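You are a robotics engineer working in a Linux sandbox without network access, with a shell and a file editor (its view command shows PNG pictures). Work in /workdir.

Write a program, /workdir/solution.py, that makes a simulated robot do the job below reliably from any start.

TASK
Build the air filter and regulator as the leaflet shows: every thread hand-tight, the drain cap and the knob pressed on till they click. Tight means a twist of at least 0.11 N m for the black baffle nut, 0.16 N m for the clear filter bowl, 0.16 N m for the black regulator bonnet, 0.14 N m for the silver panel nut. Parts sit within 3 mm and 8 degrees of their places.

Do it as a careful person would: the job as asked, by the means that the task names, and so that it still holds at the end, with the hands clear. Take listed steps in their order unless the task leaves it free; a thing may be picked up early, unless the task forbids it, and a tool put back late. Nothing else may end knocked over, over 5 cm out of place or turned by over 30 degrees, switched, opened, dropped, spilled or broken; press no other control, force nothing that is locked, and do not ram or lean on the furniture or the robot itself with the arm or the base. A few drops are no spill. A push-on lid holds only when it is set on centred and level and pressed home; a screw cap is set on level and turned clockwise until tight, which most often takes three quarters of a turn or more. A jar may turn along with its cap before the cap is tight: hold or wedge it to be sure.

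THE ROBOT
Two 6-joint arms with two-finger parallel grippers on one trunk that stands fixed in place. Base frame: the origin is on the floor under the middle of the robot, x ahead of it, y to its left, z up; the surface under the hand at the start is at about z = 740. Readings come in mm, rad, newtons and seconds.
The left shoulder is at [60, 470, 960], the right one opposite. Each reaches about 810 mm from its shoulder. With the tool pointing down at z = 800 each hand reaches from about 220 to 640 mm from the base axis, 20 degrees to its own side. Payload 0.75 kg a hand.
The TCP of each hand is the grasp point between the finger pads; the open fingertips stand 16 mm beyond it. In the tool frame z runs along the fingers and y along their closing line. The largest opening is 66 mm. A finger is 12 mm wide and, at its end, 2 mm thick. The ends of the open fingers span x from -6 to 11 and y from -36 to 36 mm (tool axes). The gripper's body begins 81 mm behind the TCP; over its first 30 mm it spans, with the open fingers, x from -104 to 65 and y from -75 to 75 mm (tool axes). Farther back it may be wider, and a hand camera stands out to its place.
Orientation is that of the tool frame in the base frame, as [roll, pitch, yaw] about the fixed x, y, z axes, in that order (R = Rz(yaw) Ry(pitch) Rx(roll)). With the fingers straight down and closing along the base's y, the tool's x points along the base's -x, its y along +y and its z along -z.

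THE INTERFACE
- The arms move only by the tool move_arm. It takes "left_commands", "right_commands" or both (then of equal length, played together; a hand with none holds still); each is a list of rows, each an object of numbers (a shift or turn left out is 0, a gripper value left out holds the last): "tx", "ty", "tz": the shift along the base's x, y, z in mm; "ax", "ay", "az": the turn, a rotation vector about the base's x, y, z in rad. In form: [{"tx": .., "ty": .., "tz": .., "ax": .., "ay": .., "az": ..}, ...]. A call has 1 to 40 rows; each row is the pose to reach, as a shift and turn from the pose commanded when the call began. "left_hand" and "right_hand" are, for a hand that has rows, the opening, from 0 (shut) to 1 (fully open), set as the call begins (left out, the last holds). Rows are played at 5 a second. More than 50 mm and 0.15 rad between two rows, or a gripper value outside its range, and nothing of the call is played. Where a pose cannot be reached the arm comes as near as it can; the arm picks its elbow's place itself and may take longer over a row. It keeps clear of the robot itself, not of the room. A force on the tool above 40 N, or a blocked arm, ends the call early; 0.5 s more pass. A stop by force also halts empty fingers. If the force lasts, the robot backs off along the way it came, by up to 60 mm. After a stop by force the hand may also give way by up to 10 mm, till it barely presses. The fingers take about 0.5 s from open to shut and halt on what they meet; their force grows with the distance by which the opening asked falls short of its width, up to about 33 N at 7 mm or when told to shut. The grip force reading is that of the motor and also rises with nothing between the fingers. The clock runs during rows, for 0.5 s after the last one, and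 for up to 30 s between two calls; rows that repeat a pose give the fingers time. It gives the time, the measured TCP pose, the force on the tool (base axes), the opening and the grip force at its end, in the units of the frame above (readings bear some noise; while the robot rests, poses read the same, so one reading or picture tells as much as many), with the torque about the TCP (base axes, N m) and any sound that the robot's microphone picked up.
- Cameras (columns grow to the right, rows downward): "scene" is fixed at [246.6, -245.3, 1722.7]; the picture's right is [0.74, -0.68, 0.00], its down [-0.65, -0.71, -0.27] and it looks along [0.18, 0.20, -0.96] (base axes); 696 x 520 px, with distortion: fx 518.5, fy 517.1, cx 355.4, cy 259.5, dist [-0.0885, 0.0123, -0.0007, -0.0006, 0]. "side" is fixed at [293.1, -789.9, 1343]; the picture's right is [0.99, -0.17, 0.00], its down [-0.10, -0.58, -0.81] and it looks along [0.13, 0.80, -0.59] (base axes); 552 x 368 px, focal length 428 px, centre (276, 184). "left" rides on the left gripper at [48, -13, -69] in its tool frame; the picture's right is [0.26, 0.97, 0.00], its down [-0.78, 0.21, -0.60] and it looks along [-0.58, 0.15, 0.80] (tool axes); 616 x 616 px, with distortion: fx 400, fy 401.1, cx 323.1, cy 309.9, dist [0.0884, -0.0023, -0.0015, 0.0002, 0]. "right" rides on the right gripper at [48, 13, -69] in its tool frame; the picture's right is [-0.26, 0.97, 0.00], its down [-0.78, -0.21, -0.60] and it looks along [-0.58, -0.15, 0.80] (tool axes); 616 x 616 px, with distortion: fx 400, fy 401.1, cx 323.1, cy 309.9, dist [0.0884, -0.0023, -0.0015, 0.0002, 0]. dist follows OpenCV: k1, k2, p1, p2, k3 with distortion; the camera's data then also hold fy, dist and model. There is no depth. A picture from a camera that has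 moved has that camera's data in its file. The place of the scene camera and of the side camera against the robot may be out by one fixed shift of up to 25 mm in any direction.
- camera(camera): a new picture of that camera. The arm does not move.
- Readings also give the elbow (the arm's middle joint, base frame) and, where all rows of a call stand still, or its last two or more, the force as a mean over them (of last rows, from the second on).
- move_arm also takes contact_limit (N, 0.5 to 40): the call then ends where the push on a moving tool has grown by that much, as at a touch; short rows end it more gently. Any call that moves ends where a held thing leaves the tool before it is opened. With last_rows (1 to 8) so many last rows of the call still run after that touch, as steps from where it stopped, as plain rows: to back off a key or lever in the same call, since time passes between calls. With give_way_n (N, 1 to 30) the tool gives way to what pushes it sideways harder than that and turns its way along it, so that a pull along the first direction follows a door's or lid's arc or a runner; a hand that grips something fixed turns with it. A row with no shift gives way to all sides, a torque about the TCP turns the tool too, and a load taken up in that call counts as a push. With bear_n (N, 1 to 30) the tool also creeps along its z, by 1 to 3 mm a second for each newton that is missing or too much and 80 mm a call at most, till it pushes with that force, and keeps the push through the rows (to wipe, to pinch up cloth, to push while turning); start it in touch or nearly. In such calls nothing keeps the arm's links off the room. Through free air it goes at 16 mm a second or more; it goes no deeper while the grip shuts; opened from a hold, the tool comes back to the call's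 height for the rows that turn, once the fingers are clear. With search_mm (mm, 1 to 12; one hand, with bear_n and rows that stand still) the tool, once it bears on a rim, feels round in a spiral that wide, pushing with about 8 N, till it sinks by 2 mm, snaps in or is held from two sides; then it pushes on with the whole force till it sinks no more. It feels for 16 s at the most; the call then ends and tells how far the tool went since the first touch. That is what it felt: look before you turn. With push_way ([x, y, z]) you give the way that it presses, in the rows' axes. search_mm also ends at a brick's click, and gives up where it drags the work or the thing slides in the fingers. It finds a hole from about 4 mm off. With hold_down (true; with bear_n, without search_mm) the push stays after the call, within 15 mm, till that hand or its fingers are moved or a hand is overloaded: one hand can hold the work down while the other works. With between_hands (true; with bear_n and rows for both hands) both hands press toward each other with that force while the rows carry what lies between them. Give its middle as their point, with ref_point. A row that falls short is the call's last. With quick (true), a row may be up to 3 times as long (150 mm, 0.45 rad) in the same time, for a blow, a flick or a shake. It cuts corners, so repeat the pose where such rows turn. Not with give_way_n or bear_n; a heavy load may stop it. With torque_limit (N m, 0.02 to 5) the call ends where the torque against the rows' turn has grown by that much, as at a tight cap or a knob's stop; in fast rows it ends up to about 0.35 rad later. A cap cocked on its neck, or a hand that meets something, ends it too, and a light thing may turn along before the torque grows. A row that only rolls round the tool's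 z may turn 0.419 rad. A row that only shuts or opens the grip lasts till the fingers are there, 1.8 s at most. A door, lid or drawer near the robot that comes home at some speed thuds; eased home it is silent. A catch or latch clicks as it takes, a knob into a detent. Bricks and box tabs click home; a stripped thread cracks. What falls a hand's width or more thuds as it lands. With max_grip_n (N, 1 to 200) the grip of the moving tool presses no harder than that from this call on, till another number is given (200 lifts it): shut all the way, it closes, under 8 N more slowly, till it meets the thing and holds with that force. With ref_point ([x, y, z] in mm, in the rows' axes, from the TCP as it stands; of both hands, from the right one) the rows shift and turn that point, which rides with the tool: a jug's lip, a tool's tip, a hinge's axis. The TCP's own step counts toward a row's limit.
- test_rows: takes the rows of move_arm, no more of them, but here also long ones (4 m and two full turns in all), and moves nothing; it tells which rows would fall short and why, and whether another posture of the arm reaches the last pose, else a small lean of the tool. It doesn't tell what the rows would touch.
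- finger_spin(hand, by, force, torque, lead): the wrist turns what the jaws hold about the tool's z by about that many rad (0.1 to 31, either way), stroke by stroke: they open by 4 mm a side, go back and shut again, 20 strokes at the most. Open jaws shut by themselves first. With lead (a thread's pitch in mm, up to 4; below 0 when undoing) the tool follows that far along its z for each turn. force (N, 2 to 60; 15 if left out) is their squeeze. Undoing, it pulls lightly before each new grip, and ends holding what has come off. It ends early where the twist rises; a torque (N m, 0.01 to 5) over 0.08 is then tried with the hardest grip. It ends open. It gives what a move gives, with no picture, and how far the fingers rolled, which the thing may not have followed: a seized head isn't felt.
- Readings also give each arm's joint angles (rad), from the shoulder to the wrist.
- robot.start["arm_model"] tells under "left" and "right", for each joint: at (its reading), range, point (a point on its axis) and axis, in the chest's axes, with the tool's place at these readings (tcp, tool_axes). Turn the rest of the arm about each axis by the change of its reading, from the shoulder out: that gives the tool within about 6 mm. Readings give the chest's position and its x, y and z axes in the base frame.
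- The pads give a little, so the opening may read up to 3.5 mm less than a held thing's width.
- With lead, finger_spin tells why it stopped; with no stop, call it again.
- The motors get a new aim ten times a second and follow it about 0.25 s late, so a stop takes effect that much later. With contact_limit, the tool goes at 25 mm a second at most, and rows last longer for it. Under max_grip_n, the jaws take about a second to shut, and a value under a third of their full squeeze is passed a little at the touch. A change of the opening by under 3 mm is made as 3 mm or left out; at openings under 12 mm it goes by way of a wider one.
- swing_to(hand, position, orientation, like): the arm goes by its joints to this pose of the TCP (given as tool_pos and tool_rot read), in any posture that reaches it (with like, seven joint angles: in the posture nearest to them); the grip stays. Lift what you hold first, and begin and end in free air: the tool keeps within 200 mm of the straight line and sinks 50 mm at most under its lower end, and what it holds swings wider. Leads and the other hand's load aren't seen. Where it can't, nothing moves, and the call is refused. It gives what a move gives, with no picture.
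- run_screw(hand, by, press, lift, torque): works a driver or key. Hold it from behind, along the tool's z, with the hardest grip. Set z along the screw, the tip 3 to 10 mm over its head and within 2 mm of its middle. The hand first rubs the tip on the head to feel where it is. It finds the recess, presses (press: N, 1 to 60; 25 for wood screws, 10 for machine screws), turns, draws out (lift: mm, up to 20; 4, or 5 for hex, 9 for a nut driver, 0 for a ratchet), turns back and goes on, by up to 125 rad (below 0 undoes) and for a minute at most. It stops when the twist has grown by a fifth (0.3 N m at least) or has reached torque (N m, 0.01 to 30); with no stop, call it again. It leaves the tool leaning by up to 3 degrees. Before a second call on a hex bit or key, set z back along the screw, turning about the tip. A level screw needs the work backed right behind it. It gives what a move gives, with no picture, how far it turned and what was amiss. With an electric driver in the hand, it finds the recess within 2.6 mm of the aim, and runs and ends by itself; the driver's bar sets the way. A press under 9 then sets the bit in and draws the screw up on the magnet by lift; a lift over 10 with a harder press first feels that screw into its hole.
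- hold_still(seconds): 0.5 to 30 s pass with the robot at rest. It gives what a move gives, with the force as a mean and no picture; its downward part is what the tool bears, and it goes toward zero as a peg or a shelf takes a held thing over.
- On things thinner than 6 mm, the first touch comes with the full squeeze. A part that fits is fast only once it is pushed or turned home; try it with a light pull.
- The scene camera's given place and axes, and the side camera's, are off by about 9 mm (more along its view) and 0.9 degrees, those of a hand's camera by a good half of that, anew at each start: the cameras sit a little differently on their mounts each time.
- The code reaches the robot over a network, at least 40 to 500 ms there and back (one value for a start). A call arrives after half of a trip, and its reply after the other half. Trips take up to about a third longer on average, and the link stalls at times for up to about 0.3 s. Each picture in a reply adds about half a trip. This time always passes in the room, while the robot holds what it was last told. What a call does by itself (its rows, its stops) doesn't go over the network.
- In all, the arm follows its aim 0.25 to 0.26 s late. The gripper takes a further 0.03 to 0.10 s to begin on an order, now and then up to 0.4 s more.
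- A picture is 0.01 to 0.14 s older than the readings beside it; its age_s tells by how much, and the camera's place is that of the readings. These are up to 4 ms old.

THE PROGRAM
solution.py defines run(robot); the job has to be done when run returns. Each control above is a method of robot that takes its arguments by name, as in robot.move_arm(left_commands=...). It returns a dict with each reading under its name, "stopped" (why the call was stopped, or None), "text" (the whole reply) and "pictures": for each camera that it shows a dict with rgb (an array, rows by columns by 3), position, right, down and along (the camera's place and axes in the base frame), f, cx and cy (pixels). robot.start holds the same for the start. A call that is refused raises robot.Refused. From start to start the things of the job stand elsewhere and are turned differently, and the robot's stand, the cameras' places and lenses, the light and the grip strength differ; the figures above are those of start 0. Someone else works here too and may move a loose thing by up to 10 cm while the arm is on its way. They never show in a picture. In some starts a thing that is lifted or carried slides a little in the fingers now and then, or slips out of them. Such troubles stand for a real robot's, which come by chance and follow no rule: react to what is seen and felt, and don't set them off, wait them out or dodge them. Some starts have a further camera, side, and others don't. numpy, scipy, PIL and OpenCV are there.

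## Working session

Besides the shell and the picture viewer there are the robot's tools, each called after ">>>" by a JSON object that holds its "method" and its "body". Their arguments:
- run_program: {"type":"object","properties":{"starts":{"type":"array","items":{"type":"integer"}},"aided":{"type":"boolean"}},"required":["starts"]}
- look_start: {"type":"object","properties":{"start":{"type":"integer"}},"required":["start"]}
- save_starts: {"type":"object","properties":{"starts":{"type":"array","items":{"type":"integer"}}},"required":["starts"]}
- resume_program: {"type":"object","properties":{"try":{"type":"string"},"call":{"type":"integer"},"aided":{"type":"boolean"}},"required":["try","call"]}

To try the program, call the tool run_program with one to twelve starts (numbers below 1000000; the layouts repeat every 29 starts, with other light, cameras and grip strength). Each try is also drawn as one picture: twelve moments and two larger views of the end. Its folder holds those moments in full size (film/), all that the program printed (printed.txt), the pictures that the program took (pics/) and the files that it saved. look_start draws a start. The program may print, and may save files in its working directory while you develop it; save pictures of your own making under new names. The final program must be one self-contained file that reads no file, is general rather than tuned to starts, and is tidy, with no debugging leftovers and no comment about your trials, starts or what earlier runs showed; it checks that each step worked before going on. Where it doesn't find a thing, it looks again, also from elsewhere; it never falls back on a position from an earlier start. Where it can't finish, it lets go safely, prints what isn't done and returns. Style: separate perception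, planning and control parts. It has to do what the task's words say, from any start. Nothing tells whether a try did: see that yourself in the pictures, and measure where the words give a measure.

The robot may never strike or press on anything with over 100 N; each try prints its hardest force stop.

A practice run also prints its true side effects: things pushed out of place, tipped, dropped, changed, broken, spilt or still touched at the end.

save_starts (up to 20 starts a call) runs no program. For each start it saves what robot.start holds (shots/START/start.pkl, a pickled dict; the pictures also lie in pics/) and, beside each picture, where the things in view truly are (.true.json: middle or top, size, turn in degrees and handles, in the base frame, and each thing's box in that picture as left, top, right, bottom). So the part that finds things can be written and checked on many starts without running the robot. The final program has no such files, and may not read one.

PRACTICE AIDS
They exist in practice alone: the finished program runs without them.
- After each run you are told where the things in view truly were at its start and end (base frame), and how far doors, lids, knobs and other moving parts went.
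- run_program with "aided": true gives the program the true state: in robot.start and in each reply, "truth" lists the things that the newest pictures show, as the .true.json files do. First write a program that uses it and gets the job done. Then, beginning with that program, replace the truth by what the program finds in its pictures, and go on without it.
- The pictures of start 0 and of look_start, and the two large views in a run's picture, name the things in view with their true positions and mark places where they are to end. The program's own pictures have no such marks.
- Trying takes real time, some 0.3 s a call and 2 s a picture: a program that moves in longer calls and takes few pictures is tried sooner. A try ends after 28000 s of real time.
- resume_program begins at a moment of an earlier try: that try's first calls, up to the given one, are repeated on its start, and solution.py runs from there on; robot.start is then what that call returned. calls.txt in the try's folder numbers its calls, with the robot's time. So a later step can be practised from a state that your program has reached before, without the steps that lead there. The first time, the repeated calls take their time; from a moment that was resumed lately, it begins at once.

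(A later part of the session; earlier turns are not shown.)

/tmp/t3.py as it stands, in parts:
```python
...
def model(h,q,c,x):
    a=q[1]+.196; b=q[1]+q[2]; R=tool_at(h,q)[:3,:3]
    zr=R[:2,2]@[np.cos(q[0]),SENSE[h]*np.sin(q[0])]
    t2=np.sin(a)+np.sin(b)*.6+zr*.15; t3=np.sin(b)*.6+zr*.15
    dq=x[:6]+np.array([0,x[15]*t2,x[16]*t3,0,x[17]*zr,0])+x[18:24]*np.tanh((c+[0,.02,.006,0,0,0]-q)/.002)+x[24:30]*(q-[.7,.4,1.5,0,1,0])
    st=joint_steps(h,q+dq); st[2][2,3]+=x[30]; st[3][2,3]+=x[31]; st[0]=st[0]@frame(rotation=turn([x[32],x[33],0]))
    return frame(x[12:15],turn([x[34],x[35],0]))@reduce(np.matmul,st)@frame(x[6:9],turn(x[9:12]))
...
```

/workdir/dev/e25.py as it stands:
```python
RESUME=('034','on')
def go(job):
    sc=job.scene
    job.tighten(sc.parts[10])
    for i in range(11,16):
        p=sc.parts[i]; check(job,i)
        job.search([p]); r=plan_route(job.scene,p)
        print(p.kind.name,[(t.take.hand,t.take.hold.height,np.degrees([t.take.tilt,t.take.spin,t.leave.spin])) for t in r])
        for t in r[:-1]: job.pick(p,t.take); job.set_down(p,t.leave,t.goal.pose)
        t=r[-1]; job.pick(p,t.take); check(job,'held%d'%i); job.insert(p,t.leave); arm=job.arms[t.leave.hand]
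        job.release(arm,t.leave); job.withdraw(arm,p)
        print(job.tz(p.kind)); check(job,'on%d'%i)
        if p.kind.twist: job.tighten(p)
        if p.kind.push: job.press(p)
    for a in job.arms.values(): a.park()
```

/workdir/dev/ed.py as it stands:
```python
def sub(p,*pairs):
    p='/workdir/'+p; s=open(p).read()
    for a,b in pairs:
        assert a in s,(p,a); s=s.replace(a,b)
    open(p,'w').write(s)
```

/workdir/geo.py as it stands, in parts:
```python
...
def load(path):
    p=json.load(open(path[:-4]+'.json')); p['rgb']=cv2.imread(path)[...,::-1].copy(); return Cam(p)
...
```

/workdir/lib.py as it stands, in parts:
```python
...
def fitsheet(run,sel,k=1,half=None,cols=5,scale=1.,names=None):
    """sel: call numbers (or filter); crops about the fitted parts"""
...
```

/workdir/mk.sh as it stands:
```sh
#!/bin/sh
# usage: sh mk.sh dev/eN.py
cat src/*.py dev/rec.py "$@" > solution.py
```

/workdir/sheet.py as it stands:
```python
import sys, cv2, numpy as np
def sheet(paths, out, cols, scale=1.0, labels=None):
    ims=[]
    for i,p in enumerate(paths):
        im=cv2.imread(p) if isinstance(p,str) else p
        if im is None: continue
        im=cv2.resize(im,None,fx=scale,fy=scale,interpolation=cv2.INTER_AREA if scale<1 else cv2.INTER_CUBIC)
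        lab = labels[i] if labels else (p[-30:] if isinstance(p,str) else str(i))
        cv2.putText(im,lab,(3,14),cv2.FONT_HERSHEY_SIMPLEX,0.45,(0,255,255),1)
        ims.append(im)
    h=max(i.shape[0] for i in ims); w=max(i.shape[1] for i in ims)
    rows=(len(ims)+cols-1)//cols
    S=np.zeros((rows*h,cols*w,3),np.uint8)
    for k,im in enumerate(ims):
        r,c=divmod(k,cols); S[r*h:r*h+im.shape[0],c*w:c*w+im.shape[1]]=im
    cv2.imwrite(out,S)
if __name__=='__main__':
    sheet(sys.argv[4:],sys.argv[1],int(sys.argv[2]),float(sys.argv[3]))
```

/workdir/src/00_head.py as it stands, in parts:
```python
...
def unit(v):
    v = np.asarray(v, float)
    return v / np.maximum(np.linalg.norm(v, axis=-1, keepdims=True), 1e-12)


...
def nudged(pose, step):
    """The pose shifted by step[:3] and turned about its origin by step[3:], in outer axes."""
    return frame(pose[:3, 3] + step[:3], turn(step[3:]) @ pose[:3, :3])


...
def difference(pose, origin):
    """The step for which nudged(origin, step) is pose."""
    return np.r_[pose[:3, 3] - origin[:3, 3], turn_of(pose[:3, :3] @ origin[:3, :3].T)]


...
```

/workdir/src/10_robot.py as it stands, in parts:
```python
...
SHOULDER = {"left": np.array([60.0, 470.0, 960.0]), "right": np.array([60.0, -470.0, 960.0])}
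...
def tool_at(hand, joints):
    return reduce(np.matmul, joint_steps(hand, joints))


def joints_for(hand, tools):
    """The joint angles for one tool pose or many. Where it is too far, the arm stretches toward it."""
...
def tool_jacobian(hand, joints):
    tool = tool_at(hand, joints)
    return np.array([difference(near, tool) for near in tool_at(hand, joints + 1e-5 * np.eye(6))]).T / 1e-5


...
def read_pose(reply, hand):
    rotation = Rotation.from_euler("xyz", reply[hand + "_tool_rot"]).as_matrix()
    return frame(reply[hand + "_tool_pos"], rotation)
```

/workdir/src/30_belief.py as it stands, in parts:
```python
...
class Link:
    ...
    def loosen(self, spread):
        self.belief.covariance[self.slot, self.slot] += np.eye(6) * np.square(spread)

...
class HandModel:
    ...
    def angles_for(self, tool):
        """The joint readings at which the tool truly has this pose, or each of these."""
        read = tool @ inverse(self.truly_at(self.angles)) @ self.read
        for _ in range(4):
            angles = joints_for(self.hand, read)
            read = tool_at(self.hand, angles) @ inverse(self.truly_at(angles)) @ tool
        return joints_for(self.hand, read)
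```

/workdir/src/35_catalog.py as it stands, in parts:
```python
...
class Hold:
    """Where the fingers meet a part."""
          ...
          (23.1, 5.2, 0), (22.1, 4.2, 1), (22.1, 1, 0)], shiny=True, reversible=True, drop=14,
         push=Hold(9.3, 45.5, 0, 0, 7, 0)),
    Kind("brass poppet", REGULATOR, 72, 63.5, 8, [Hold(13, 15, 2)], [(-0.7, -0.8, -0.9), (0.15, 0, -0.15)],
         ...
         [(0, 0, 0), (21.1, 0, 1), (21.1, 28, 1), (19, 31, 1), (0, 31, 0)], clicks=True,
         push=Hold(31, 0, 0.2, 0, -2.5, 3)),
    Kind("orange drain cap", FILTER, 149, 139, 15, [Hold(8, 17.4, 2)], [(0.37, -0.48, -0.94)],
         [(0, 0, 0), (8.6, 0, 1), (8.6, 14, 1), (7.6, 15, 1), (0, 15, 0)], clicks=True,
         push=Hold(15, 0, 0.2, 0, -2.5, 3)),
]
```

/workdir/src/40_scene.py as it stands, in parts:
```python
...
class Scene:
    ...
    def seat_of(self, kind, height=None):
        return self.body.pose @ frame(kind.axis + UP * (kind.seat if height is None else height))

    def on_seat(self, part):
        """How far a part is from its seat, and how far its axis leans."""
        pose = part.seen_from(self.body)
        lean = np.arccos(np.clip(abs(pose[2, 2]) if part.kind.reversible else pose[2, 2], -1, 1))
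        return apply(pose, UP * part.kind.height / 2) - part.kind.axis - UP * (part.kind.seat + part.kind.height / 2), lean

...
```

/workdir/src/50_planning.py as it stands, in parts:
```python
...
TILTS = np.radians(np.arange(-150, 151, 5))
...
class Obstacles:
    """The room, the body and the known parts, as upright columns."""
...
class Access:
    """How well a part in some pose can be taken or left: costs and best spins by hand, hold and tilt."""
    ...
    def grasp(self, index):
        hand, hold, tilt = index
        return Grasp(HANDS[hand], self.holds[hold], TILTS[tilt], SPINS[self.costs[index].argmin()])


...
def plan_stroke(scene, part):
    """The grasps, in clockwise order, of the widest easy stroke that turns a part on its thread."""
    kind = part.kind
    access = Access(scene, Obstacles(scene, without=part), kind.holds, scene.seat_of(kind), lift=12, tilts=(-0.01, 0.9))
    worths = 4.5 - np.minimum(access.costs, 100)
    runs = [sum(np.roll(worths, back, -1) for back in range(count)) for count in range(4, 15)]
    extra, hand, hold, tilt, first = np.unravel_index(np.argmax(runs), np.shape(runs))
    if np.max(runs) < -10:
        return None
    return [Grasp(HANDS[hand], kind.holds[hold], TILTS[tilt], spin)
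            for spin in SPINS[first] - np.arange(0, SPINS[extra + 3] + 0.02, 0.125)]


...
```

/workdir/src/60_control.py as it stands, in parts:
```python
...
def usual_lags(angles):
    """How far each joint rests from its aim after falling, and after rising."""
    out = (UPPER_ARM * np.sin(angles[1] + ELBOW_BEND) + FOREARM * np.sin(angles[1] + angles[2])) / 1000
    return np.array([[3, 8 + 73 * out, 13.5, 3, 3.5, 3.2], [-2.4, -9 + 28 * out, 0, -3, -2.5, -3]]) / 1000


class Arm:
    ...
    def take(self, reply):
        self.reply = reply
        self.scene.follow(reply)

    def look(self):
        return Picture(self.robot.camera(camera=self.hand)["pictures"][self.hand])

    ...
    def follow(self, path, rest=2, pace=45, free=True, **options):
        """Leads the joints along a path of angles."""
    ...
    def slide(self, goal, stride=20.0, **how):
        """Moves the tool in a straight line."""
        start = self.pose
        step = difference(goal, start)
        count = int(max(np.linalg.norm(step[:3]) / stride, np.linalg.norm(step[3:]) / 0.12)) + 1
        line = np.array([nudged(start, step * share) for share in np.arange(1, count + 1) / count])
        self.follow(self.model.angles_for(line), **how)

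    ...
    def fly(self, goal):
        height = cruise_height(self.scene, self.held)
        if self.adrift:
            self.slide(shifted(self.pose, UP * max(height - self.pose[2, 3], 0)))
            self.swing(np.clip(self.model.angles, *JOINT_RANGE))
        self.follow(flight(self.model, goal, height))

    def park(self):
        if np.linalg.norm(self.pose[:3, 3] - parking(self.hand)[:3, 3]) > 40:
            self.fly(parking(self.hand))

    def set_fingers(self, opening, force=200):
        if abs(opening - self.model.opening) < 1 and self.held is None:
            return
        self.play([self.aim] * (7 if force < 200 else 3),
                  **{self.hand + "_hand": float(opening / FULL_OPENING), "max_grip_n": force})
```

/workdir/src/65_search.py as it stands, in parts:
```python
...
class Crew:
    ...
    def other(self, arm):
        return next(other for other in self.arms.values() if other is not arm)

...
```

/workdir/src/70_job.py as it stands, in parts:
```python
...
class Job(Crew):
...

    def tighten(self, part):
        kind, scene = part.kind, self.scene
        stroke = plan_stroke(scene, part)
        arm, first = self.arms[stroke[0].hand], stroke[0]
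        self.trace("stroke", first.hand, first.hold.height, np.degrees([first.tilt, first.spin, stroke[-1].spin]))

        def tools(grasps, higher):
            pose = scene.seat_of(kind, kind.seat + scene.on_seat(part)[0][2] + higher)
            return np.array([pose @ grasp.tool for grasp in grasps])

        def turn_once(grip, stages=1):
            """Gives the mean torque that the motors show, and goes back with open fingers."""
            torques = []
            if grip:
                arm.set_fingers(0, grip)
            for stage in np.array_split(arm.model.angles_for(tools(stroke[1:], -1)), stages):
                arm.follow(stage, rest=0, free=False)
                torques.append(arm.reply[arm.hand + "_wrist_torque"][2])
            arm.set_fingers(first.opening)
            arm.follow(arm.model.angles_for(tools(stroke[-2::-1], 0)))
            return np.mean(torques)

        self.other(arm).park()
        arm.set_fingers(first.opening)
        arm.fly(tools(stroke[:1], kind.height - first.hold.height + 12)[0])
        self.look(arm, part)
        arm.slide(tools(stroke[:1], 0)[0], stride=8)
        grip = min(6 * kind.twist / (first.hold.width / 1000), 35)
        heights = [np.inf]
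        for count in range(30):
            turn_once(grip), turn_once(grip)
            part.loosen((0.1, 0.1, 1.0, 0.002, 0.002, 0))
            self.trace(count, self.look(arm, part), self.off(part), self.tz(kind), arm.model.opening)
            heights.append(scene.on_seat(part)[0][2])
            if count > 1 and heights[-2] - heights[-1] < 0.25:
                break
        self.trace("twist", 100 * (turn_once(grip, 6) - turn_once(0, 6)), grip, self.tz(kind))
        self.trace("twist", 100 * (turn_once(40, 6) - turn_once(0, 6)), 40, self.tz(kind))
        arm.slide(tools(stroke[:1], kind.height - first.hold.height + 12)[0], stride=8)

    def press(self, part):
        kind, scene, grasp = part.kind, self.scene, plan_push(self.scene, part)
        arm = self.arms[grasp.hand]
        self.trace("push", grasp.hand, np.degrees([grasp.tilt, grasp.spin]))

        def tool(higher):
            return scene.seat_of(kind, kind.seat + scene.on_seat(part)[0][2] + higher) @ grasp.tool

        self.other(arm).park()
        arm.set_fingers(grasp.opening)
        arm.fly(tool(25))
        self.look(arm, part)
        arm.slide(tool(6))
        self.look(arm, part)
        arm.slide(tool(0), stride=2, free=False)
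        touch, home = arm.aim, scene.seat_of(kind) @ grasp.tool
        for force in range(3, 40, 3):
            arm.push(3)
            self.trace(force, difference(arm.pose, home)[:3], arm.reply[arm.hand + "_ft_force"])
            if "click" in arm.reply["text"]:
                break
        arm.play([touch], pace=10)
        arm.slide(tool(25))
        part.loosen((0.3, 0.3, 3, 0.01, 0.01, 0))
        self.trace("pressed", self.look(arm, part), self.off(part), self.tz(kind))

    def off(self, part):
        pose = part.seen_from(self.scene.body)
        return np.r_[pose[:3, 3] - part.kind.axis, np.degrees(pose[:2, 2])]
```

View /workdir/runs/035_start0/film.png

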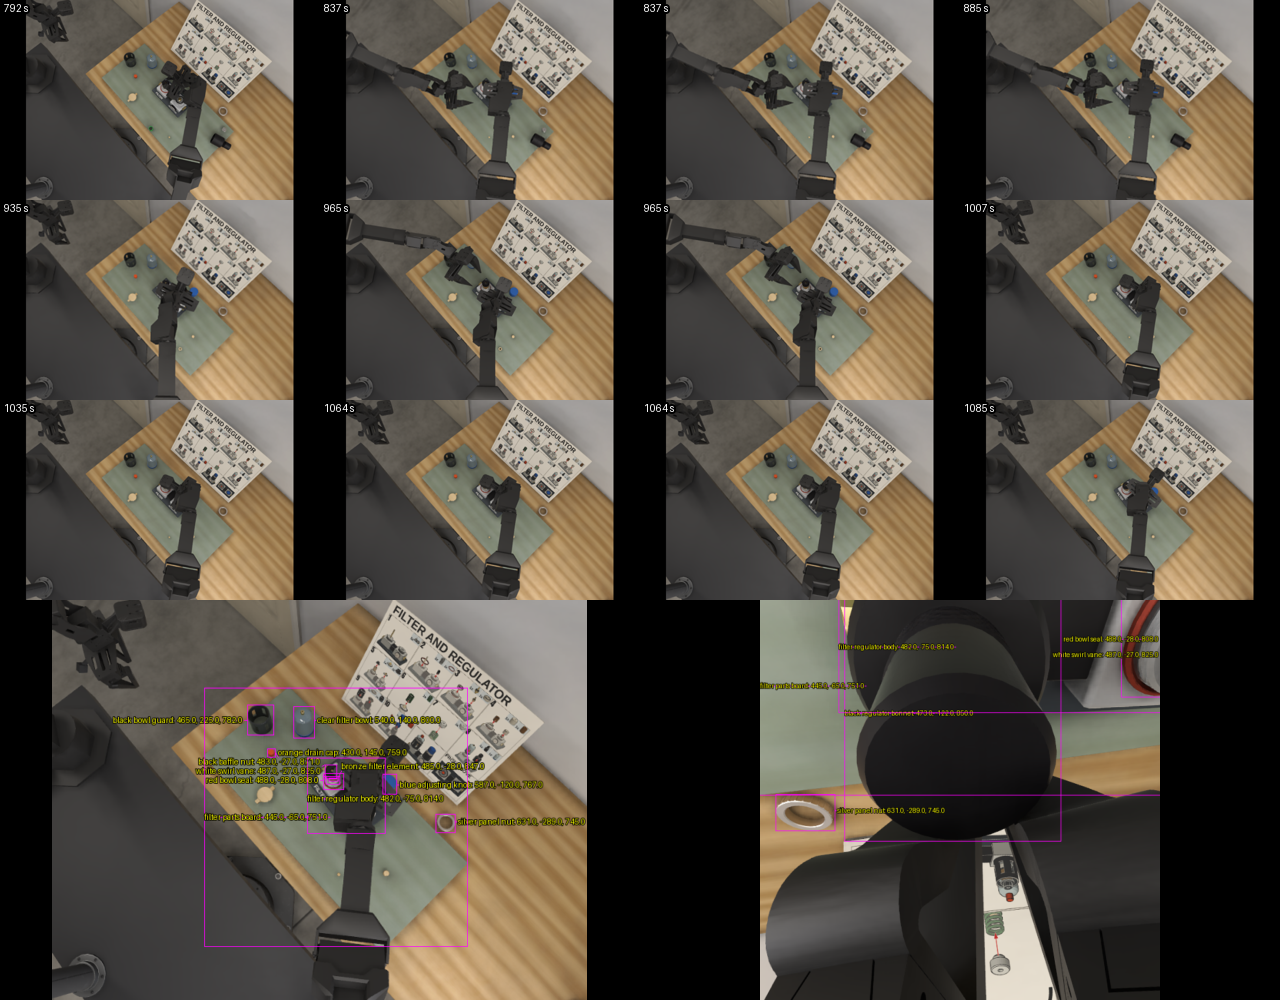

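```bash
cd /workdir
cat > /tmp/x.py <<'E'
exec(open('dev/ed.py').read())
s=open('src/70_job.py').read()
a=s.index('    def tighten(self, part):'); b=s.index('    def press(self, part):')
s=s[:a]+'''    def tighten(self, part):
        """Turns a part stroke by stroke until the motors show its twist, beyond what open fingers take."""
        kind, scene = part.kind, self.scene
        stroke = plan_stroke(scene, part)
        arm, first = self.arms[stroke[0].hand], stroke[0]
        self.trace("stroke", first.hand, first.hold.height, np.degrees([first.tilt, first.spin, stroke[-1].spin]))

        def tools(grasps, higher):
            pose = scene.seat_of(kind, kind.seat + scene.on_seat(part)[0][2] + higher)
            return np.array([pose @ grasp.tool for grasp in grasps])

        def stages():
            for reached in range(3, len(stroke), 3):
                path = tools(stroke[reached - 2:reached + 1], -0.7)
                arm.follow(arm.model.angles_for(path), rest=0, free=False)
                yield reached, arm.reply[arm.hand + "_wrist_torque"][2], np.linalg.norm(difference(arm.pose, path[-1])[:2])

        def go_back(reached):
            arm.set_fingers(first.opening)
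            arm.follow(arm.model.angles_for(tools(stroke[reached - 1::-1], 0)))

        self.other(arm).park()
        arm.set_fingers(first.opening)
        arm.fly(tools(stroke[:1], kind.height - first.hold.height + 12)[0])
        self.look(arm, part)
        arm.slide(tools(stroke[:1], 0)[0], stride=8)
        idle = {reached: torque for reached, torque, _ in stages()}
        go_back(max(idle))
        grip, tight = 7.5 * kind.twist / (first.hold.width / 1000), False
        for count in range(40):
            arm.set_fingers(0, grip)
            log = []
            for reached, torque, astray in stages():
                tight = torque - idle[reached] > 1.25 * kind.twist + 0.04
                log.append((100 * (torque - idle[reached]), astray, arm.model.opening))
                if tight or astray > 3.5:
                    break
            go_back(reached)
            part.loosen((0.1, 0.1, 0.7, 0.002, 0.002, 0))
            self.trace(count, self.look(arm, part), self.off(part), self.tz(kind), *np.array(log).T)
            if tight:
                break
        arm.slide(tools(stroke[:1], kind.height - first.hold.height + 12)[0], stride=8)

'''+s[b:]
open('src/70_job.py','w').write(s)
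sub('src/50_planning.py',
("    access = Access(scene, Obstacles(scene, without=part), kind.holds, scene.seat_of(kind), lift=12, tilts=(-0.01, 0.9))\n",
"""    holds = [Hold(hold.height - hold.depth, hold.width, 0, across=2) for hold in kind.holds]
    access = Access(scene, Obstacles(scene, without=part), holds, scene.seat_of(kind), lift=12, tilts=(-0.01, 0.9))
"""),("kind.holds[hold], TILTS[tilt], spin)","holds[hold], TILTS[tilt], spin)"),
("SPINS[extra + 3] + 0.02, 0.125)]","SPINS[extra + 3] + 0.02, 0.12)]"))
sub('src/35_catalog.py',("Hold(31, 0, 0.2, 0, -2.5, 3)","Hold(31, 0, 0, 0, 7, 3)"),("Hold(15, 0, 0.2, 0, -2.5, 3)","Hold(15, 0, 0, 0, 7, 3)"),("Hold(9.3, 45.5","Hold(5.2, 45.5"))
E
python3 - < /tmp/x.py; sh mk.sh dev/e25.py
```

```text
(no output)
```

>>> {"method": "resume_program", "body": {"try": "034_start0", "call": 570, "aided": true}}

```text
start 0: the program ran to its end; ended at 1743 s after 503 calls; force stops 1, the hardest at 40 N; side effects: fr drain is still touched; picture: runs/036_start0/film.png
truly, at the start (base frame, mm): red bowl seal middle [345.0, 70.0, 761.0], turned -90.0 degrees; white swirl vane middle [345.0, 150.0, 758.0], turned -90.0 degrees; bronze filter element middle [345.0, 225.0, 768.0], turned -90.0 degrees; black bowl guard middle [465.0, 225.0, 782.0], turned -90.0 degrees; small valve spring middle [379.0, -295.0, 763.0], turned -123.0 degrees; brass poppet middle [414.0, -179.0, 767.0], turned 104.0 degrees; white valve seat middle [345.0, -350.0, 763.0], turned -90.0 degrees; black diaphragm middle [285.0, -377.0, 755.0], turned -58.0 degrees; green main spring middle [308.0, -112.0, 768.0], turned 42.0 degrees; steel spring button middle [562.0, -354.0, 759.0], turned 127.0 degrees; black baffle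 nut middle [423.0, 87.0, 759.0], turned -124.0 degrees; clear filter bowl middle [540.0, 140.0, 800.0], turned -90.0 degrees; orange drain cap middle [430.0, 145.0, 759.0], turned -90.0 degrees; black regulator bonnet middle [499.0, -386.0, 778.0], turned -69.0 degrees; silver panel nut middle [631.0, -289.0, 745.0], turned -159.0 degrees; blue adjusting knob middle [587.0, -120.0, 767.0], turned -140.0 degrees
truly, at the end (base frame, mm): red bowl seal middle [490.0, -18.0, 804.0], turned -108.0 degrees; white swirl vane middle [491.0, -17.0, 822.0], turned -140.0 degrees; bronze filter element middle [491.0, -18.0, 844.0], turned -158.0 degrees; black bowl guard middle [490.0, -19.0, 832.0], turned -151.0 degrees; clear filter bowl middle [490.0, -18.0, 855.0], turned -129.0 degrees; orange drain cap middle [490.0, -18.0, 902.0], turned -141.0 degrees; black regulator bonnet middle [490.0, -114.0, 847.0], turned -173.0 degrees; silver panel nut middle [490.0, -114.0, 856.0], turned -129.0 degrees; blue adjusting knob middle [490.0, -114.0, 880.0], turned 174.0 degrees; filter regulator body middle [490.0, -66.0, 811.0], turned -90.0 degrees; filter parts board middle [445.0, -65.0, 751.0], turned -90.0 degrees; filter regulator leaflet middle [777.0, -67.0, 873.0], turned -89.0 degrees
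ay([35., 90., 40.]))]
  975 pick [-1.9 -0.3 -2.4] width 41.1 42.4 [True] [ 0.  -0.3 -0.2  0.7 -0.2 -0.5]
CHECK held14 975
  985 at [2 1] [ -0.7  -0.7 139.2   0.4  -0.1] [-0.  -0.2 48.2 -0.  -0.3]
  986 down 133.2 [ -0.   -1.1 131.7   0.4   0.1] [-0.1, -0.7, 3.7]
  987 down 123.2 [ -0.2  -0.3 123.5   0.1   0.3] [2.2, 0.3, 4.1]
  990 down 119.2 [ -0.3   0.  119.2   0.1   0.2] [2.0, 1.3, 4.0]
  991 down 116.2 [  0.1   0.3 115.8   0.1   0.2] [1.4, 1.2, 4.4]
  993 end [2] [ -0.    0.2 115.7   0.1   0.2]
  997 left [2] [ -0.1  -0.4 112.    0.1   0.1]
[([490.0, -114.0, 881.0], 173.0, 0)]
CHECK on14 998
  998 push right [15. 40.]
  1006 3 [-1.5  0.5 -2.7] [1.9, 1.8, -1.9]
  1007 6 [-2.   0.3 -2.7] [8.6, 6.9, 1.4]
  1008 9 [-2.5  0.  -2.7] [8.5, 8.0, 2.2]
  1009 12 [-3.1 -0.9 -2.8] [10.3, 7.7, 5.1]
  1010 15 [-4.2 -2.1 -2.8] [15.1, 12.1, 10.1]
  1011 18 [-5.1 -2.3 -3.1] [8.4, 6.2, 10.2]
  1012 21 [-6.2 -3.3 -3.7] [6.3, 5.4, 9.8]
  1013 24 [-6.7 -3.7 -3.9] [4.9, 3.7, 13.2]
!! 1014 move_arm heard: snap
  1014 27 [-6.9 -4.  -4.2] [10.7, 9.7, 15.8]
  1015 30 [-7.  -4.1 -4.3] [7.6, 5.8, 19.1]
  1016 33 [-7.  -4.2 -4.3] [10.3, 8.2, 22.2]
  1017 36 [-7.4 -4.4 -4.3] [18.0, 14.8, 28.4]
  1018 39 [-7.4 -4.5 -4.2] [8.0, 5.0, 26.2]
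  1022 pressed [True] [ -0.1  -0.1 110.5  -0.    0. ] [([490.0, -113.0, 880.0], 174.0, 0)]
CHECK 15 1022
orange drain cap [('left', 8, array([ 30.,   0., 310.]))]
  1036 pick [ 1.7 -0.1  1.1] width 17.0 17.4 [True] [-0.   0.1 -0.3  0.2  0.3 -0.1]
CHECK held15 1036
  1047 at [2 2] [ -0.2  -0.3 150.9   0.2   0.1] [-0.2  0.5 53.6  0.1 -0.2]
  1050 down 143.2 [  0.1   0.4 144.4   0.   -0.3] [2.9, -2.5, 4.0]
  1051 down 140.2 [ -0.2   0.3 141.    0.1  -0.4] [-1.3, -0.2, 2.7]
  1053 end [2] [  0.    0.3 140.9   0.1  -0.4]
  1057 left [2] [  0.1   0.1 140.7   0.3  -0.2]
[([490.0, -17.0, 902.0], -141.0, 0)]
CHECK on15 1058
  1058 push right [30. 50.]
  1066 3 [ 0.7 -0.5  2.3] [6.7, 8.7, 14.0]
  1067 6 [ 0.5 -0.9  2.2] [4.4, 5.3, 14.0]
  1068 9 [-0.1 -2.   1.6] [4.6, 5.6, 16.0]
  1069 12 [-1.1 -2.9  1.9] [0.3, 0.1, 16.9]
  1070 15 [-1.6 -3.6  1.7] [4.7, 5.1, 19.0]
  1071 18 [-1.7 -3.8  1.6] [14.9, 15.7, 26.2]
  1072 21 [-3.1 -5.5  1.2] [2.4, 1.6, 26.4]
!! 1073 move_arm stopped in row 3 (right hand): the force on the tool passed its limit at 40 N (the readings are from after the stop) [reset]
SETBACK stopped in row 3 (right hand): the force on the tool passed its limit at 40 N (the readings are from after the stop); the commanded pose is now the measured one
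```

```bash
cd /workdir; sed 's/  */ /g; s/\[ /[/g' runs/036_start0/printed.txt | head -78 | cut -c1-200
```

```text
resumed [np.float64(0.1), np.float64(0.2)]
 570 stroke right 32 [10. 110. -20.6]
 593 0 [True] [-0.1 -0.5 51.8 0.1 -0.3] [([490.0, -113.0, 850.0], 62.0, 0)] [-5. 0. 6. 229.2 0. 286.5] [0.4 0.2 0.1 8. 18.4 18.5] [51.3 51.3 51.3 2939.5 2939.5 2939.5]
 604 1 [False] [-0.1 -0.5 51.8 0.1 -0.3] [([490.0, -113.0, 849.0], -62.0, 0)] [2. 0. 4. 286.5 171.9 229.2] [0.6 0.8 0.9 53.6 58.2 64.7] [51.9 51.9 51.9 2973.9 2973.9 2973.9]
 615 2 [True] [-0. -0.5 50.7 0. -0.4] [([490.0, -113.0, 849.0], 175.0, 0)] [0. 2. 0. 343.8 57.3 401.1] [0.6 0.6 0.6 53.2 56.6 64.8] [51.3 51.3 51.3 2939.5 2939.5 2939.5]
 626 3 [True] [0. -0.5 49.9 -0. -0.4] [([490.0, -113.0, 848.0], 51.0, 0)] [1. 0. 2. 171.9 57.3 286.5] [0.6 0.7 0.6 58.1 74.2 72.1] [51.9 51.9 51.9 2973.9 2973.9 2973.9]
 637 4 [True] [0. -0.5 49.3 -0. -0.4] [([490.0, -113.0, 847.0], -71.0, 0)] [0. 2. 2. 229.2 171.9 229.2] [0.4 0.4 0.4 35.4 47. 51.1] [51.3 51.3 51.3 2939.5 2939.5 2939.5]
 647 5 [True] [0. -0.5 48.7 -0. -0.4] [([490.0, -113.0, 847.0], -173.0, 0)] [2. 1. 5. 14. 34.] [0.6 0.8 0.5 0.7 0.7] [51.9 51.9 51.9 51.9 52. ]
CHECK 11 648
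clear filter bowl [('left', 58, array([35., 350., 310.]))]
 662 pick [0.8 1.4 -1.4] width 48.8 50.2 [True] [-0.2 -0.5 -0.3 0.5 -0.3 -0.3]
CHECK held11 662
 673 at [2 1] [0.6 2.4 120.9 -0.1 -0.4] [-0.1 0.2 106.6 -0.6 0.9]
 674 down 117.0 [-2.3 1.2 115.7 0.1 -0.4] [3.4, -3.5, 3.1]
 675 down 107.0 [0.3 1.5 107.1 -0.1 -0.2] [2.9, -3.0, 4.4]
 676 down 97.0 [-0.4 0.3 97.3 -0.1 -0.1] [3.2, -2.0, 3.5]
 677 down 87.0 [0.4 1.2 86. -0.1 -0.2] [-0.5, -0.2, 3.3]
 678 down 77.0 [-0.9 0.6 76.2 -0.1 -0.2] [3.9, -2.7, 3.7]
 679 down 67.0 [-0.8 1.7 65.5 0.1 -0.4] [-1.7, 0.2, 2.8]
 682 down 57.2 [0.3 0.3 58.2 -0.1 -0.1] [-1.6, 0.5, 3.1]
 683 down 54.2 [0.4 0.1 58.1 -0.2 0. ] [1.3, -1.8, 7.2]
 685 end [2] [0.4 0.1 58.2 -0.2 0. ]
 689 left [2] [0.4 0.3 58.1 0. -0.1]
[([491.0, -17.0, 859.0], -130.0, 0)]
CHECK on11 690
 690 stroke right 52 [30. 100. -10.]
 710 0 [True] [0.1 0.3 57.2 -0.1 -0.2] [([491.0, -17.0, 859.0], 125.0, 0)] [7. -4. 4. 4. 5.] [0.5 0.6 0.8 0.9 1. ] [49. 49. 49. 49. 49.]
 720 1 [True] [0. 0.4 56.5 -0.1 -0.1] [([491.0, -17.0, 858.0], 22.0, 0)] [5. 0. 1. 1. 1.] [0.5 0.2 0.2 0.2 0.7] [49.1 49.1 49.1 49.1 49.1]
 730 2 [True] [-0. 0.5 55.9 -0.1 -0. ] [([491.0, -17.0, 858.0], -81.0, 0)] [10. 0. 5. 2. 7.] [0.4 0.7 0.6 1. 1.2] [48.5 48.5 48.5 48.5 48.5]
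 740 3 [True] [-0.1 0.5 55.2 -0.1 0. ] [([490.0, -17.0, 857.0], 175.0, 0)] [8. -1. 4. 1. 3.] [0.1 0.1 0.1 0.5 0.8] [49.3 49.3 49.3 49.3 49.3]
 750 4 [True] [-0.1 0.6 54.6 -0. 0.1] [([490.0, -17.0, 856.0], 72.0, 0)] [7. 4. 4. 5. 4.] [0.5 0.9 0.8 1.1 1.2] [49. 49. 49. 49. 49.]
 760 5 [True] [-0.2 0.6 54. -0. 0.1] [([490.0, -17.0, 856.0], -32.0, 0)] [9. 1. 0. 4. 5.] [0.1 0.4 0.4 0.7 0.9] [49.1 49.1 49.1 49. 49.1]
 770 6 [True] [-0.2 0.6 53.4 0. 0.2] [([490.0, -17.0, 855.0], -129.0, 0)] [6. 1. 9. 17. 29.] [0.5 0.4 0.4 0.2 1.1] [49.1 49.1 49.1 49.1 48.6]
CHECK 12 771
silver panel nut [('right', 5.5, array([15., 20., 40.]))]
 785 pick [-0.9 -0.5 -2.4] width 45.6 46.4 [True] [-0.5 -0.1 -0.2 0.2 -0.5 -0. ]
CHECK held12 785
 796 at [2 0] [-0.2 -2.1 140.4 0.1 -0.2] [0. -0.3 48.3 0. -0.3]
 797 down 133.2 [0.3 -1.6 133.8 -0. 0. ] [-1.8, -3.1, 2.3]
 798 down 123.2 [0.9 -0.5 123.8 -0. 0.1] [0.9, -0.8, 4.0]
 799 down 113.2 [0.4 -0.2 114.4 -0. 0.1] [1.5, -0.3, 3.9]
 802 down 105.2 [1.1 0.7 106.6 -0.1 0.1] [2.4, 0.2, 3.5]
 803 down 102.2 [0.8 0.6 102.7 -0.2 0.1] [4.0, 3.0, 3.8]
 805 end [1] [0.7 0.4 102.5 -0.2 0. ]
 809 left [2] [0.4 0.1 102.2 0.3 -0.3]
[([490.0, -113.0, 861.0], -138.0, 0)]
CHECK on12 810
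 810 stroke right 4.5 [10. 110. -20.6]
 832 0 [True] [-0. 0.1 101.9 0.2 -0. ] [([490.0, -113.0, 860.0], 97.0, 0)] [-1. 4. 7. 114.6 515.7 343.8] [0.1 0.2 0.3 29.4 44.4 50.1] [44.9 44.9 44.9 2572.8 2561.3 2561.3]
 843 1 [True] [-0.1 0.2 101.1 0. 0.1] [([490.0, -113.0, 860.0], -28.0, 0)] [-1. 6. 7. 401.1 515.7 229.2] [0.4 0.4 0.6 17.8 27.2 39.6] [44.2 44.2 44.2 2532.7 2532.7 2532.7]
 854 2 [True] [-0.2 0.3 100.5 -0.1 0. ] [([490.0, -113.0, 859.0], -150.0, 0)] [-1. 6. 4. 343.8 171.9 171.9] [0.7 0.5 0.6 57.8 62.5 71.4] [44.2 44.2 44.2 2532.7 2532.7 2532.7]
 865 3 [True] [-0.2 0.3 99.9 -0.1 0.1] [([490.0, -113.0, 859.0], 90.0, 0)] [-1. 6. 1. 57.3 401.1 343.8] [0.3 0.3 0.2 32.4 44.5 53.8] [44.4 44.4 44.4 2532.7 2532.7 2532.7]
 876 4 [True] [-0.2 0.4 99.4 -0.2 0.1] [([490.0, -113.0, 858.0], -31.0, 0)] [3. 3. 5. 286.5 286.5 286.5] [0.4 0.5 0.4 16.6 15.9 28.6] [44.4 44.4 44.4 2544.1 2544.1 2544.1]
 887 5 [True] [-0.2 0.4 98.8 -0.2 0.1] [([490.0, -113.0, 858.0], -150.0, 0)] [-1. 7. 4. 229.2 171.9 171.9] [0.4 0.3 0.3 41.8 46.8 47.6] [44.4 44.4 44.4 2544.1 2532.7 2544.1]
 898 6 [True] [-0.2 0.4 98.3 -0.2 0.1] [([490.0, -113.0, 857.0], 89.0, 0)] [3. 7. 1. 229.2 286.5 171.9] [0.5 0.3 0.6 53.2 69.1 56.4] [44.2 44.2 44.2 2532.7 2532.7 2532.7]
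 909 7 [True] [-0.3 0.5 97.8 -0.2 0.1] [([490.0, -113.0, 857.0], -31.0, 0)] [-1. 6. 4. 458.4 458.4 -171.9] [0.5 0.4 0.3 16.1 20.1 31.5] [44.7 44.4 44.2 2532.7 2544.1 2532.7]
 919 8 [True] [-0.3 0.5 97.3 -0.3 0.1] [([490.0, -113.0, 856.0], -129.0, 0)] [-2. 5. 5. 2. 28.] [0.3 0.3 0.4 0.3 0.5] [44.4 44.4 44.4 44.4 44.2]
CHECK 13 920
black bowl guard [('left', 54, array([35., 10., 310.]))]
 935 pick [-1.6 0.1 -1.7] width 55.6 56.8 [True] [0.2 -0.2 -0.3 0.2 0.2 -0.2]
CHECK held13 935
 946 at [2] [0.6 0.5 134.9 0. -0.3] [0.6 0.5 134.9 0. -0.3]
 947 down 131.0 [-0.2 1.1 128.5 0. -0.2] [13.7, -14.7, 0.5]
 948 down 121.0 [-0.4 0.9 121.1 -0.1 -0. ] [1.6, -2.2, 4.0]
 949 down 111.0 [-0. 0.3 110.9 -0. -0.1] [2.7, -2.2, 4.3]
 950 down 101.0 [-0.2 0.3 100.8 -0.1 -0.1] [0.9, -1.7, 3.4]
 951 down 91.0 [-0.8 1.2 90.2 0. -0.2] [2.0, -2.9, 3.7]
 952 down 81.0 [-0.4 0.5 81.4 -0.1 -0.1] [1.5, -3.8, 3.3]
 953 down 71.0 [-0. 0.7 72.1 -0.2 0.1] [3.4, -5.2, 7.6]
 954 down 61.0 [0.8 0.2 66.2 -0.4 0.3] [1.1, -2.8, 7.2]
 956 end [0] [0.5 0.2 66.3 -0.4 0.3]
 960 left [0] [0.5 0.2 66.3 -0.4 0.3]
[([491.0, -19.0, 832.0], -151.0, 0)]
CHECK on13 961
CHECK 14 961
blue adjusting knob [('right', 17, array([35., 90., 40.]))]
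 975 pick [-1.9 -0.3 -2.4] width 41.1 42.4 [True] [0. -0.3 -0.2 0.7 -0.2 -0.5]
CHECK held14 975
```

```bash
cd /workdir; cat > /tmp/x.py <<'E'
from lib import *
fitsheet('036',[996,997,1003,1005,1021,1056,1057,1063],k=1,cols=4,scale=.55)
E
python3 - < /tmp/x.py
```

```text
(no output)
```

View /workdir/v/a.png

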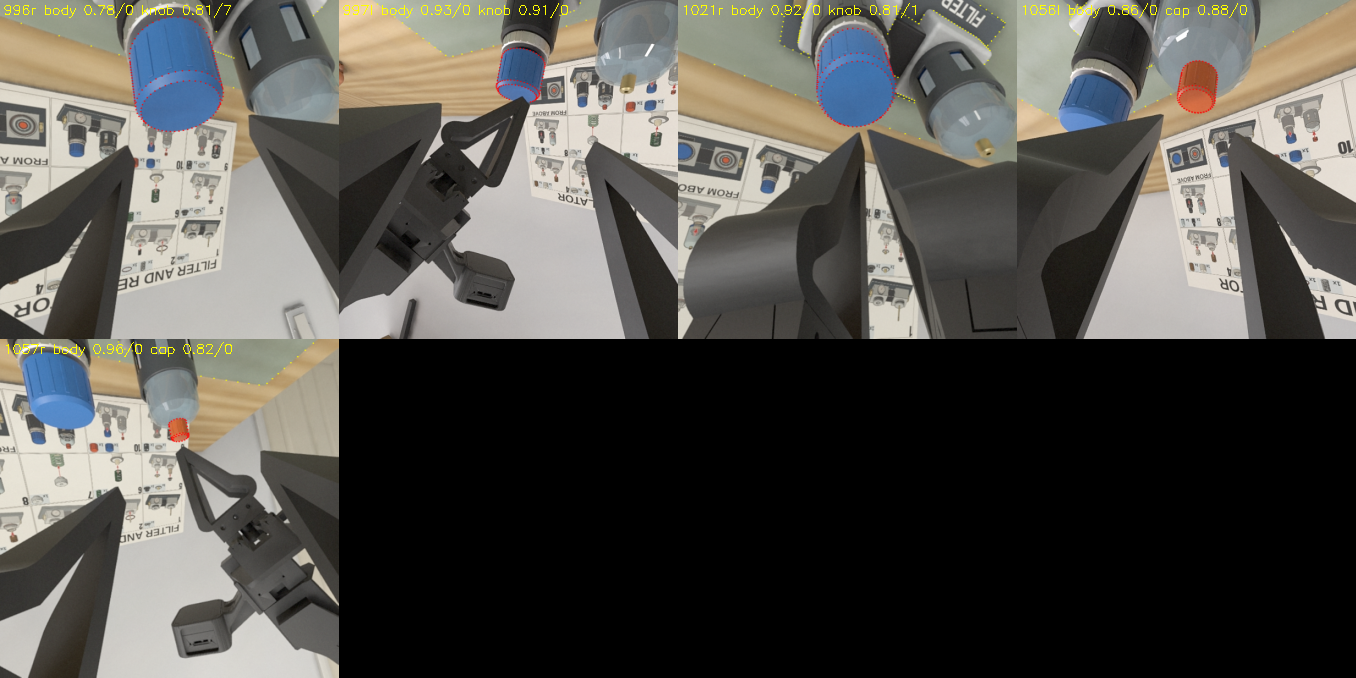

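```bash
cd /workdir
cat > /tmp/x.py <<'E'
from lib import *
L=pickle.load(open(glob.glob('runs/036*/log.pkl')[0],'rb'))
for d in L:
    if d['f']=='move_arm' and (1000<d['n']<1008 or d['n']>1058) and 'right_commands' in d['k']:
        r=d['r']; k=d['k']; rows=k['right_commands']
        print(d['n'],len(rows),np.array(list(rows[-1].values()))[:3],np.array(r['right_tool_pos']),np.array(r['right_ft_force']),r['right_grip_width'],np.round(r['right_joint angles'],3)[[0,1,3,4,5,6]])
E
python3 - < /tmp/x.py
```

```text
1001 10 [  4.35   1.84 -12.42] [ 494.8 -114.1  933.2] [-4.2 -4.6  1.5] 3.6 [ 0.69  0.61  1.11 -0.02  1.2  -0.03]
1003 3 [  0.11   0.02 -18.22] [ 496.8 -112.4  918.5] [2.2 1.6 4.5] 3.6 [ 0.69  0.62  1.14 -0.02  1.15 -0.03]
1005 7 [ 0.64  0.66 18.88] [ 495.  -112.3  912.8] [13.3 10.8 -0.6] 3.6 [ 0.7   0.62  1.16 -0.03  1.13 -0.02]
1006 3 [-1.58 -1.29 -5.46] [ 493.6 -112.9  912.3] [ 1.9  1.8 -1.9] 3.6 [ 0.7   0.62  1.16 -0.03  1.13 -0.02]
1007 3 [-1.61 -1.31 -5.4 ] [ 493.1 -113.1  912.3] [8.6 6.9 1.4] 3.6 [ 0.7   0.62  1.17 -0.03  1.13 -0.02]
1060 3 [0. 0. 0.] [396.2 -82.1 984.5] [-2.7 -2.4  1.5] 2.7 [ 0.96  0.14  1.9  -0.77  0.38  0.89]
1061 14 [ 99.06  56.8  -38.54] [491.9 -21.3 946. ] [1.2 2.3 3. ] 2.7 [ 0.8   0.66  1.04  0.02  0.95 -0.11]
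1063 3 [ -3.63   3.79 -18.84] [491.  -19.3 930. ] [1.8 1.2 4.2] 2.7 [ 0.81  0.67  1.07  0.02  0.91 -0.11]
1065 6 [ 3.73 -3.33 -6.27] [492.4 -20.  924.2] [3.2 3.4 7.8] 2.7 [ 0.8   0.68  1.08  0.02  0.89 -0.12]
1066 3 [-2.07 -2.12 -7.31] [492.6 -20.1 923.7] [ 6.7  8.7 14. ] 2.7 [ 0.8   0.68  1.09  0.02  0.88 -0.12]
1067 3 [-2.15 -2.19 -7.24] [492.4 -20.5 923.7] [ 4.4  5.3 14. ] 2.7 [ 0.8   0.68  1.09  0.02  0.88 -0.12]
1068 3 [-2.21 -2.26 -7.16] [491.8 -21.6 923.1] [ 4.6  5.6 16. ] 2.7 [ 0.8   0.68  1.09  0.02  0.89 -0.12]
1069 3 [-2.25 -2.3  -7.05] [490.8 -22.6 923.4] [ 0.3  0.1 16.9] 2.7 [ 0.8   0.67  1.09  0.02  0.9  -0.12]
1070 3 [-2.3  -2.36 -6.95] [490.3 -23.3 923.2] [ 4.7  5.1 19. ] 2.7 [ 0.8   0.67  1.09  0.02  0.9  -0.12]
1071 3 [-2.35 -2.41 -6.86] [490.2 -23.5 923.1] [14.9 15.7 26.2] 2.7 [ 0.8   0.67  1.09  0.02  0.9  -0.12]
1072 3 [-2.41 -2.47 -6.78] [488.8 -25.2 922.8] [ 2.4  1.6 26.4] 2.7 [ 0.8   0.67  1.09  0.02  0.92 -0.12]
1073 3 [-2.44 -2.5  -6.66] [488.7 -24.8 924. ] [-5.  -3.4  0.6] 2.7 [ 0.8   0.67  1.09  0.02  0.92 -0.12]
```

```bash
cd /workdir; cat > /tmp/x.py <<'E'
from lib import *
C=pickle.load(open(glob.glob('runs/036*/checks.pkl')[0],'rb'))
L=pickle.load(open(glob.glob('runs/036*/log.pkl')[0],'rb'))
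h='right'
for name,end in (('on14',1018),('on15',1072)):
    n,st,_=C[name]; cmd=tool_at(h,st['arms'][h][0]['aim'])
    for d in L:
        if d['f']!='move_arm' or h+'_commands' not in d['k'] or not n<d['n']<=end: continue
        r=d['r']; cmd=nudged(cmd,np.array(list(d['k'][h+'_commands'][-1].values())))
        T=read_pose(r,h); q=joints_for(h,T); J=tool_jacobian(h,q); tip=17*T[:3,2]
        Jt=J[:3]+np.cross(J[3:].T,tip).T; rad=unit(np.r_[T[:2,3]-SHOULDER[h][:2],0])
        F=np.array(r[h+'_ft_force'])
        print(d['n'],(1000*(joints_for(h,cmd)-q)).round(),'Fr %.1f Fz %.1f'%(F@rad,F[2]),np.array(r[h+'_wrist_torque']))
    print('levers r',(rad@Jt).round(),'z',Jt[2].round(),usual_lags(q)*-1000)
E
python3 - < /tmp/x.py
```

```text
1000 [  1. -44.  -9.   3.  -7.  -2.] Fr 2.0 Fz -4.8 [-0.07  0.1   0.02]
1001 [ 4. -8. -4. -4. -5.  1.] Fr -6.2 Fz 1.5 [-0.09  0.21  0.01]
1003 [  4. -11.  11.  -5. -10.   3.] Fr 2.7 Fz 4.5 [-0.09  0.2  -0.03]
1005 [ -0. -51.   5.   1.  -8.  -4.] Fr 17.1 Fz -0.6 [-0.11  0.23  0.03]
1006 [ -1. -44.   7.   2.  -8.  -5.] Fr 2.6 Fz -1.9 [ 0.12 -0.21  0.02]
1007 [ -1. -36.   9.   0.  -3.  -6.] Fr 11.0 Fz 1.4 [ 0.14 -0.22  0.05]
1008 [ -1. -27.   9.   0.   3.  -7.] Fr 11.6 Fz 2.2 [ 0.11 -0.22  0.01]
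1009 [ -0. -19.  11.   0.   5.  -5.] Fr 12.8 Fz 5.1 [ 0.2  -0.19 -0.02]
1010 [ 0. -8.  7.  0. 11. -5.] Fr 19.3 Fz 10.1 [-0.03  0.17 -0.02]
1011 [-1. -2. 12.  1.  9. -6.] Fr 10.4 Fz 10.2 [ 0.09 -0.24  0.02]
1012 [-1.  5. 15.  1.  8. -5.] Fr 8.3 Fz 9.8 [ 0.17 -0.26  0.02]
1013 [-0. 11. 21.  1.  7. -5.] Fr 6.1 Fz 13.2 [ 0.23 -0.27  0.02]
1014 [-1. 17. 24.  2. 11. -6.] Fr 14.4 Fz 15.8 [ 0.09 -0.13  0.01]
1015 [-1. 24. 27.  2. 15. -6.] Fr 9.6 Fz 19.1 [ 0.32 -0.22 -0.01]
1016 [-0. 32. 28.  2. 22. -6.] Fr 13.2 Fz 22.2 [ 0.26 -0.16 -0.05]
1017 [-0. 39. 33.  2. 24. -8.] Fr 23.3 Fz 28.4 [ 0.16 -0.22  0.  ]
1018 [-0. 45. 37.  2. 27. -8.] Fr 9.4 Fz 26.2 [ 0.43 -0.44  0.02]
levers r [   0.  -66. -278.   -3. -212.    0.] z [   0. -557. -338.   -6.  -45.    0.] [[ -3.   -45.41 -13.5   -3.    -3.5   -3.2 ]
 [  2.4   -5.35  -0.     3.     2.5    3.  ]]
1060 [  6.  -5.  -8. -13.  -2.  17.] Fr -3.6 Fz 1.5 [-0.16  0.07 -0.14]
1061 [-4. -5. -8. -0.  0. -0.] Fr 2.5 Fz 3.0 [-0.22  0.14 -0.01]
1063 [  2.  -7.   5.  -2. -12.  -4.] Fr 2.1 Fz 4.2 [-0.16  0.19  0.04]
1065 [-4. -6.  3. -0. -8. -3.] Fr 4.7 Fz 7.8 [-0.19  0.19 -0.04]
1066 [-4.  3.  3.  0.  7. -3.] Fr 10.9 Fz 14.0 [-0.16  0.19 -0.01]
1067 [-4. 10.  8.  1. 13. -5.] Fr 6.9 Fz 14.0 [ 0.16 -0.19 -0.02]
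1068 [-3. 17. 16. -0. 12. -4.] Fr 7.2 Fz 16.0 [ 0.14 -0.13  0.  ]
1069 [-3. 27. 17. -1. 16. -4.] Fr 0.3 Fz 16.9 [ 0.29 -0.25  0.02]
1070 [-3. 35. 23. -1. 19. -5.] Fr 6.9 Fz 19.0 [ 0.31 -0.35 -0.08]
1071 [-3. 42. 27. -1. 28. -5.] Fr 21.6 Fz 26.2 [ 0.15 -0.1   0.  ]
1072 [-3. 50. 33.  1. 22. -5.] Fr 2.8 Fz 26.4 [ 0.46 -0.3   0.  ]
levers r [  -0.  -52. -250.    1. -194.    0.] z [   0. -625. -392.    3.  -98.    0.] [[ -3.   -46.54 -13.5   -3.    -3.5   -3.2 ]
 [  2.4   -5.78  -0.     3.     2.5    3.  ]]
```

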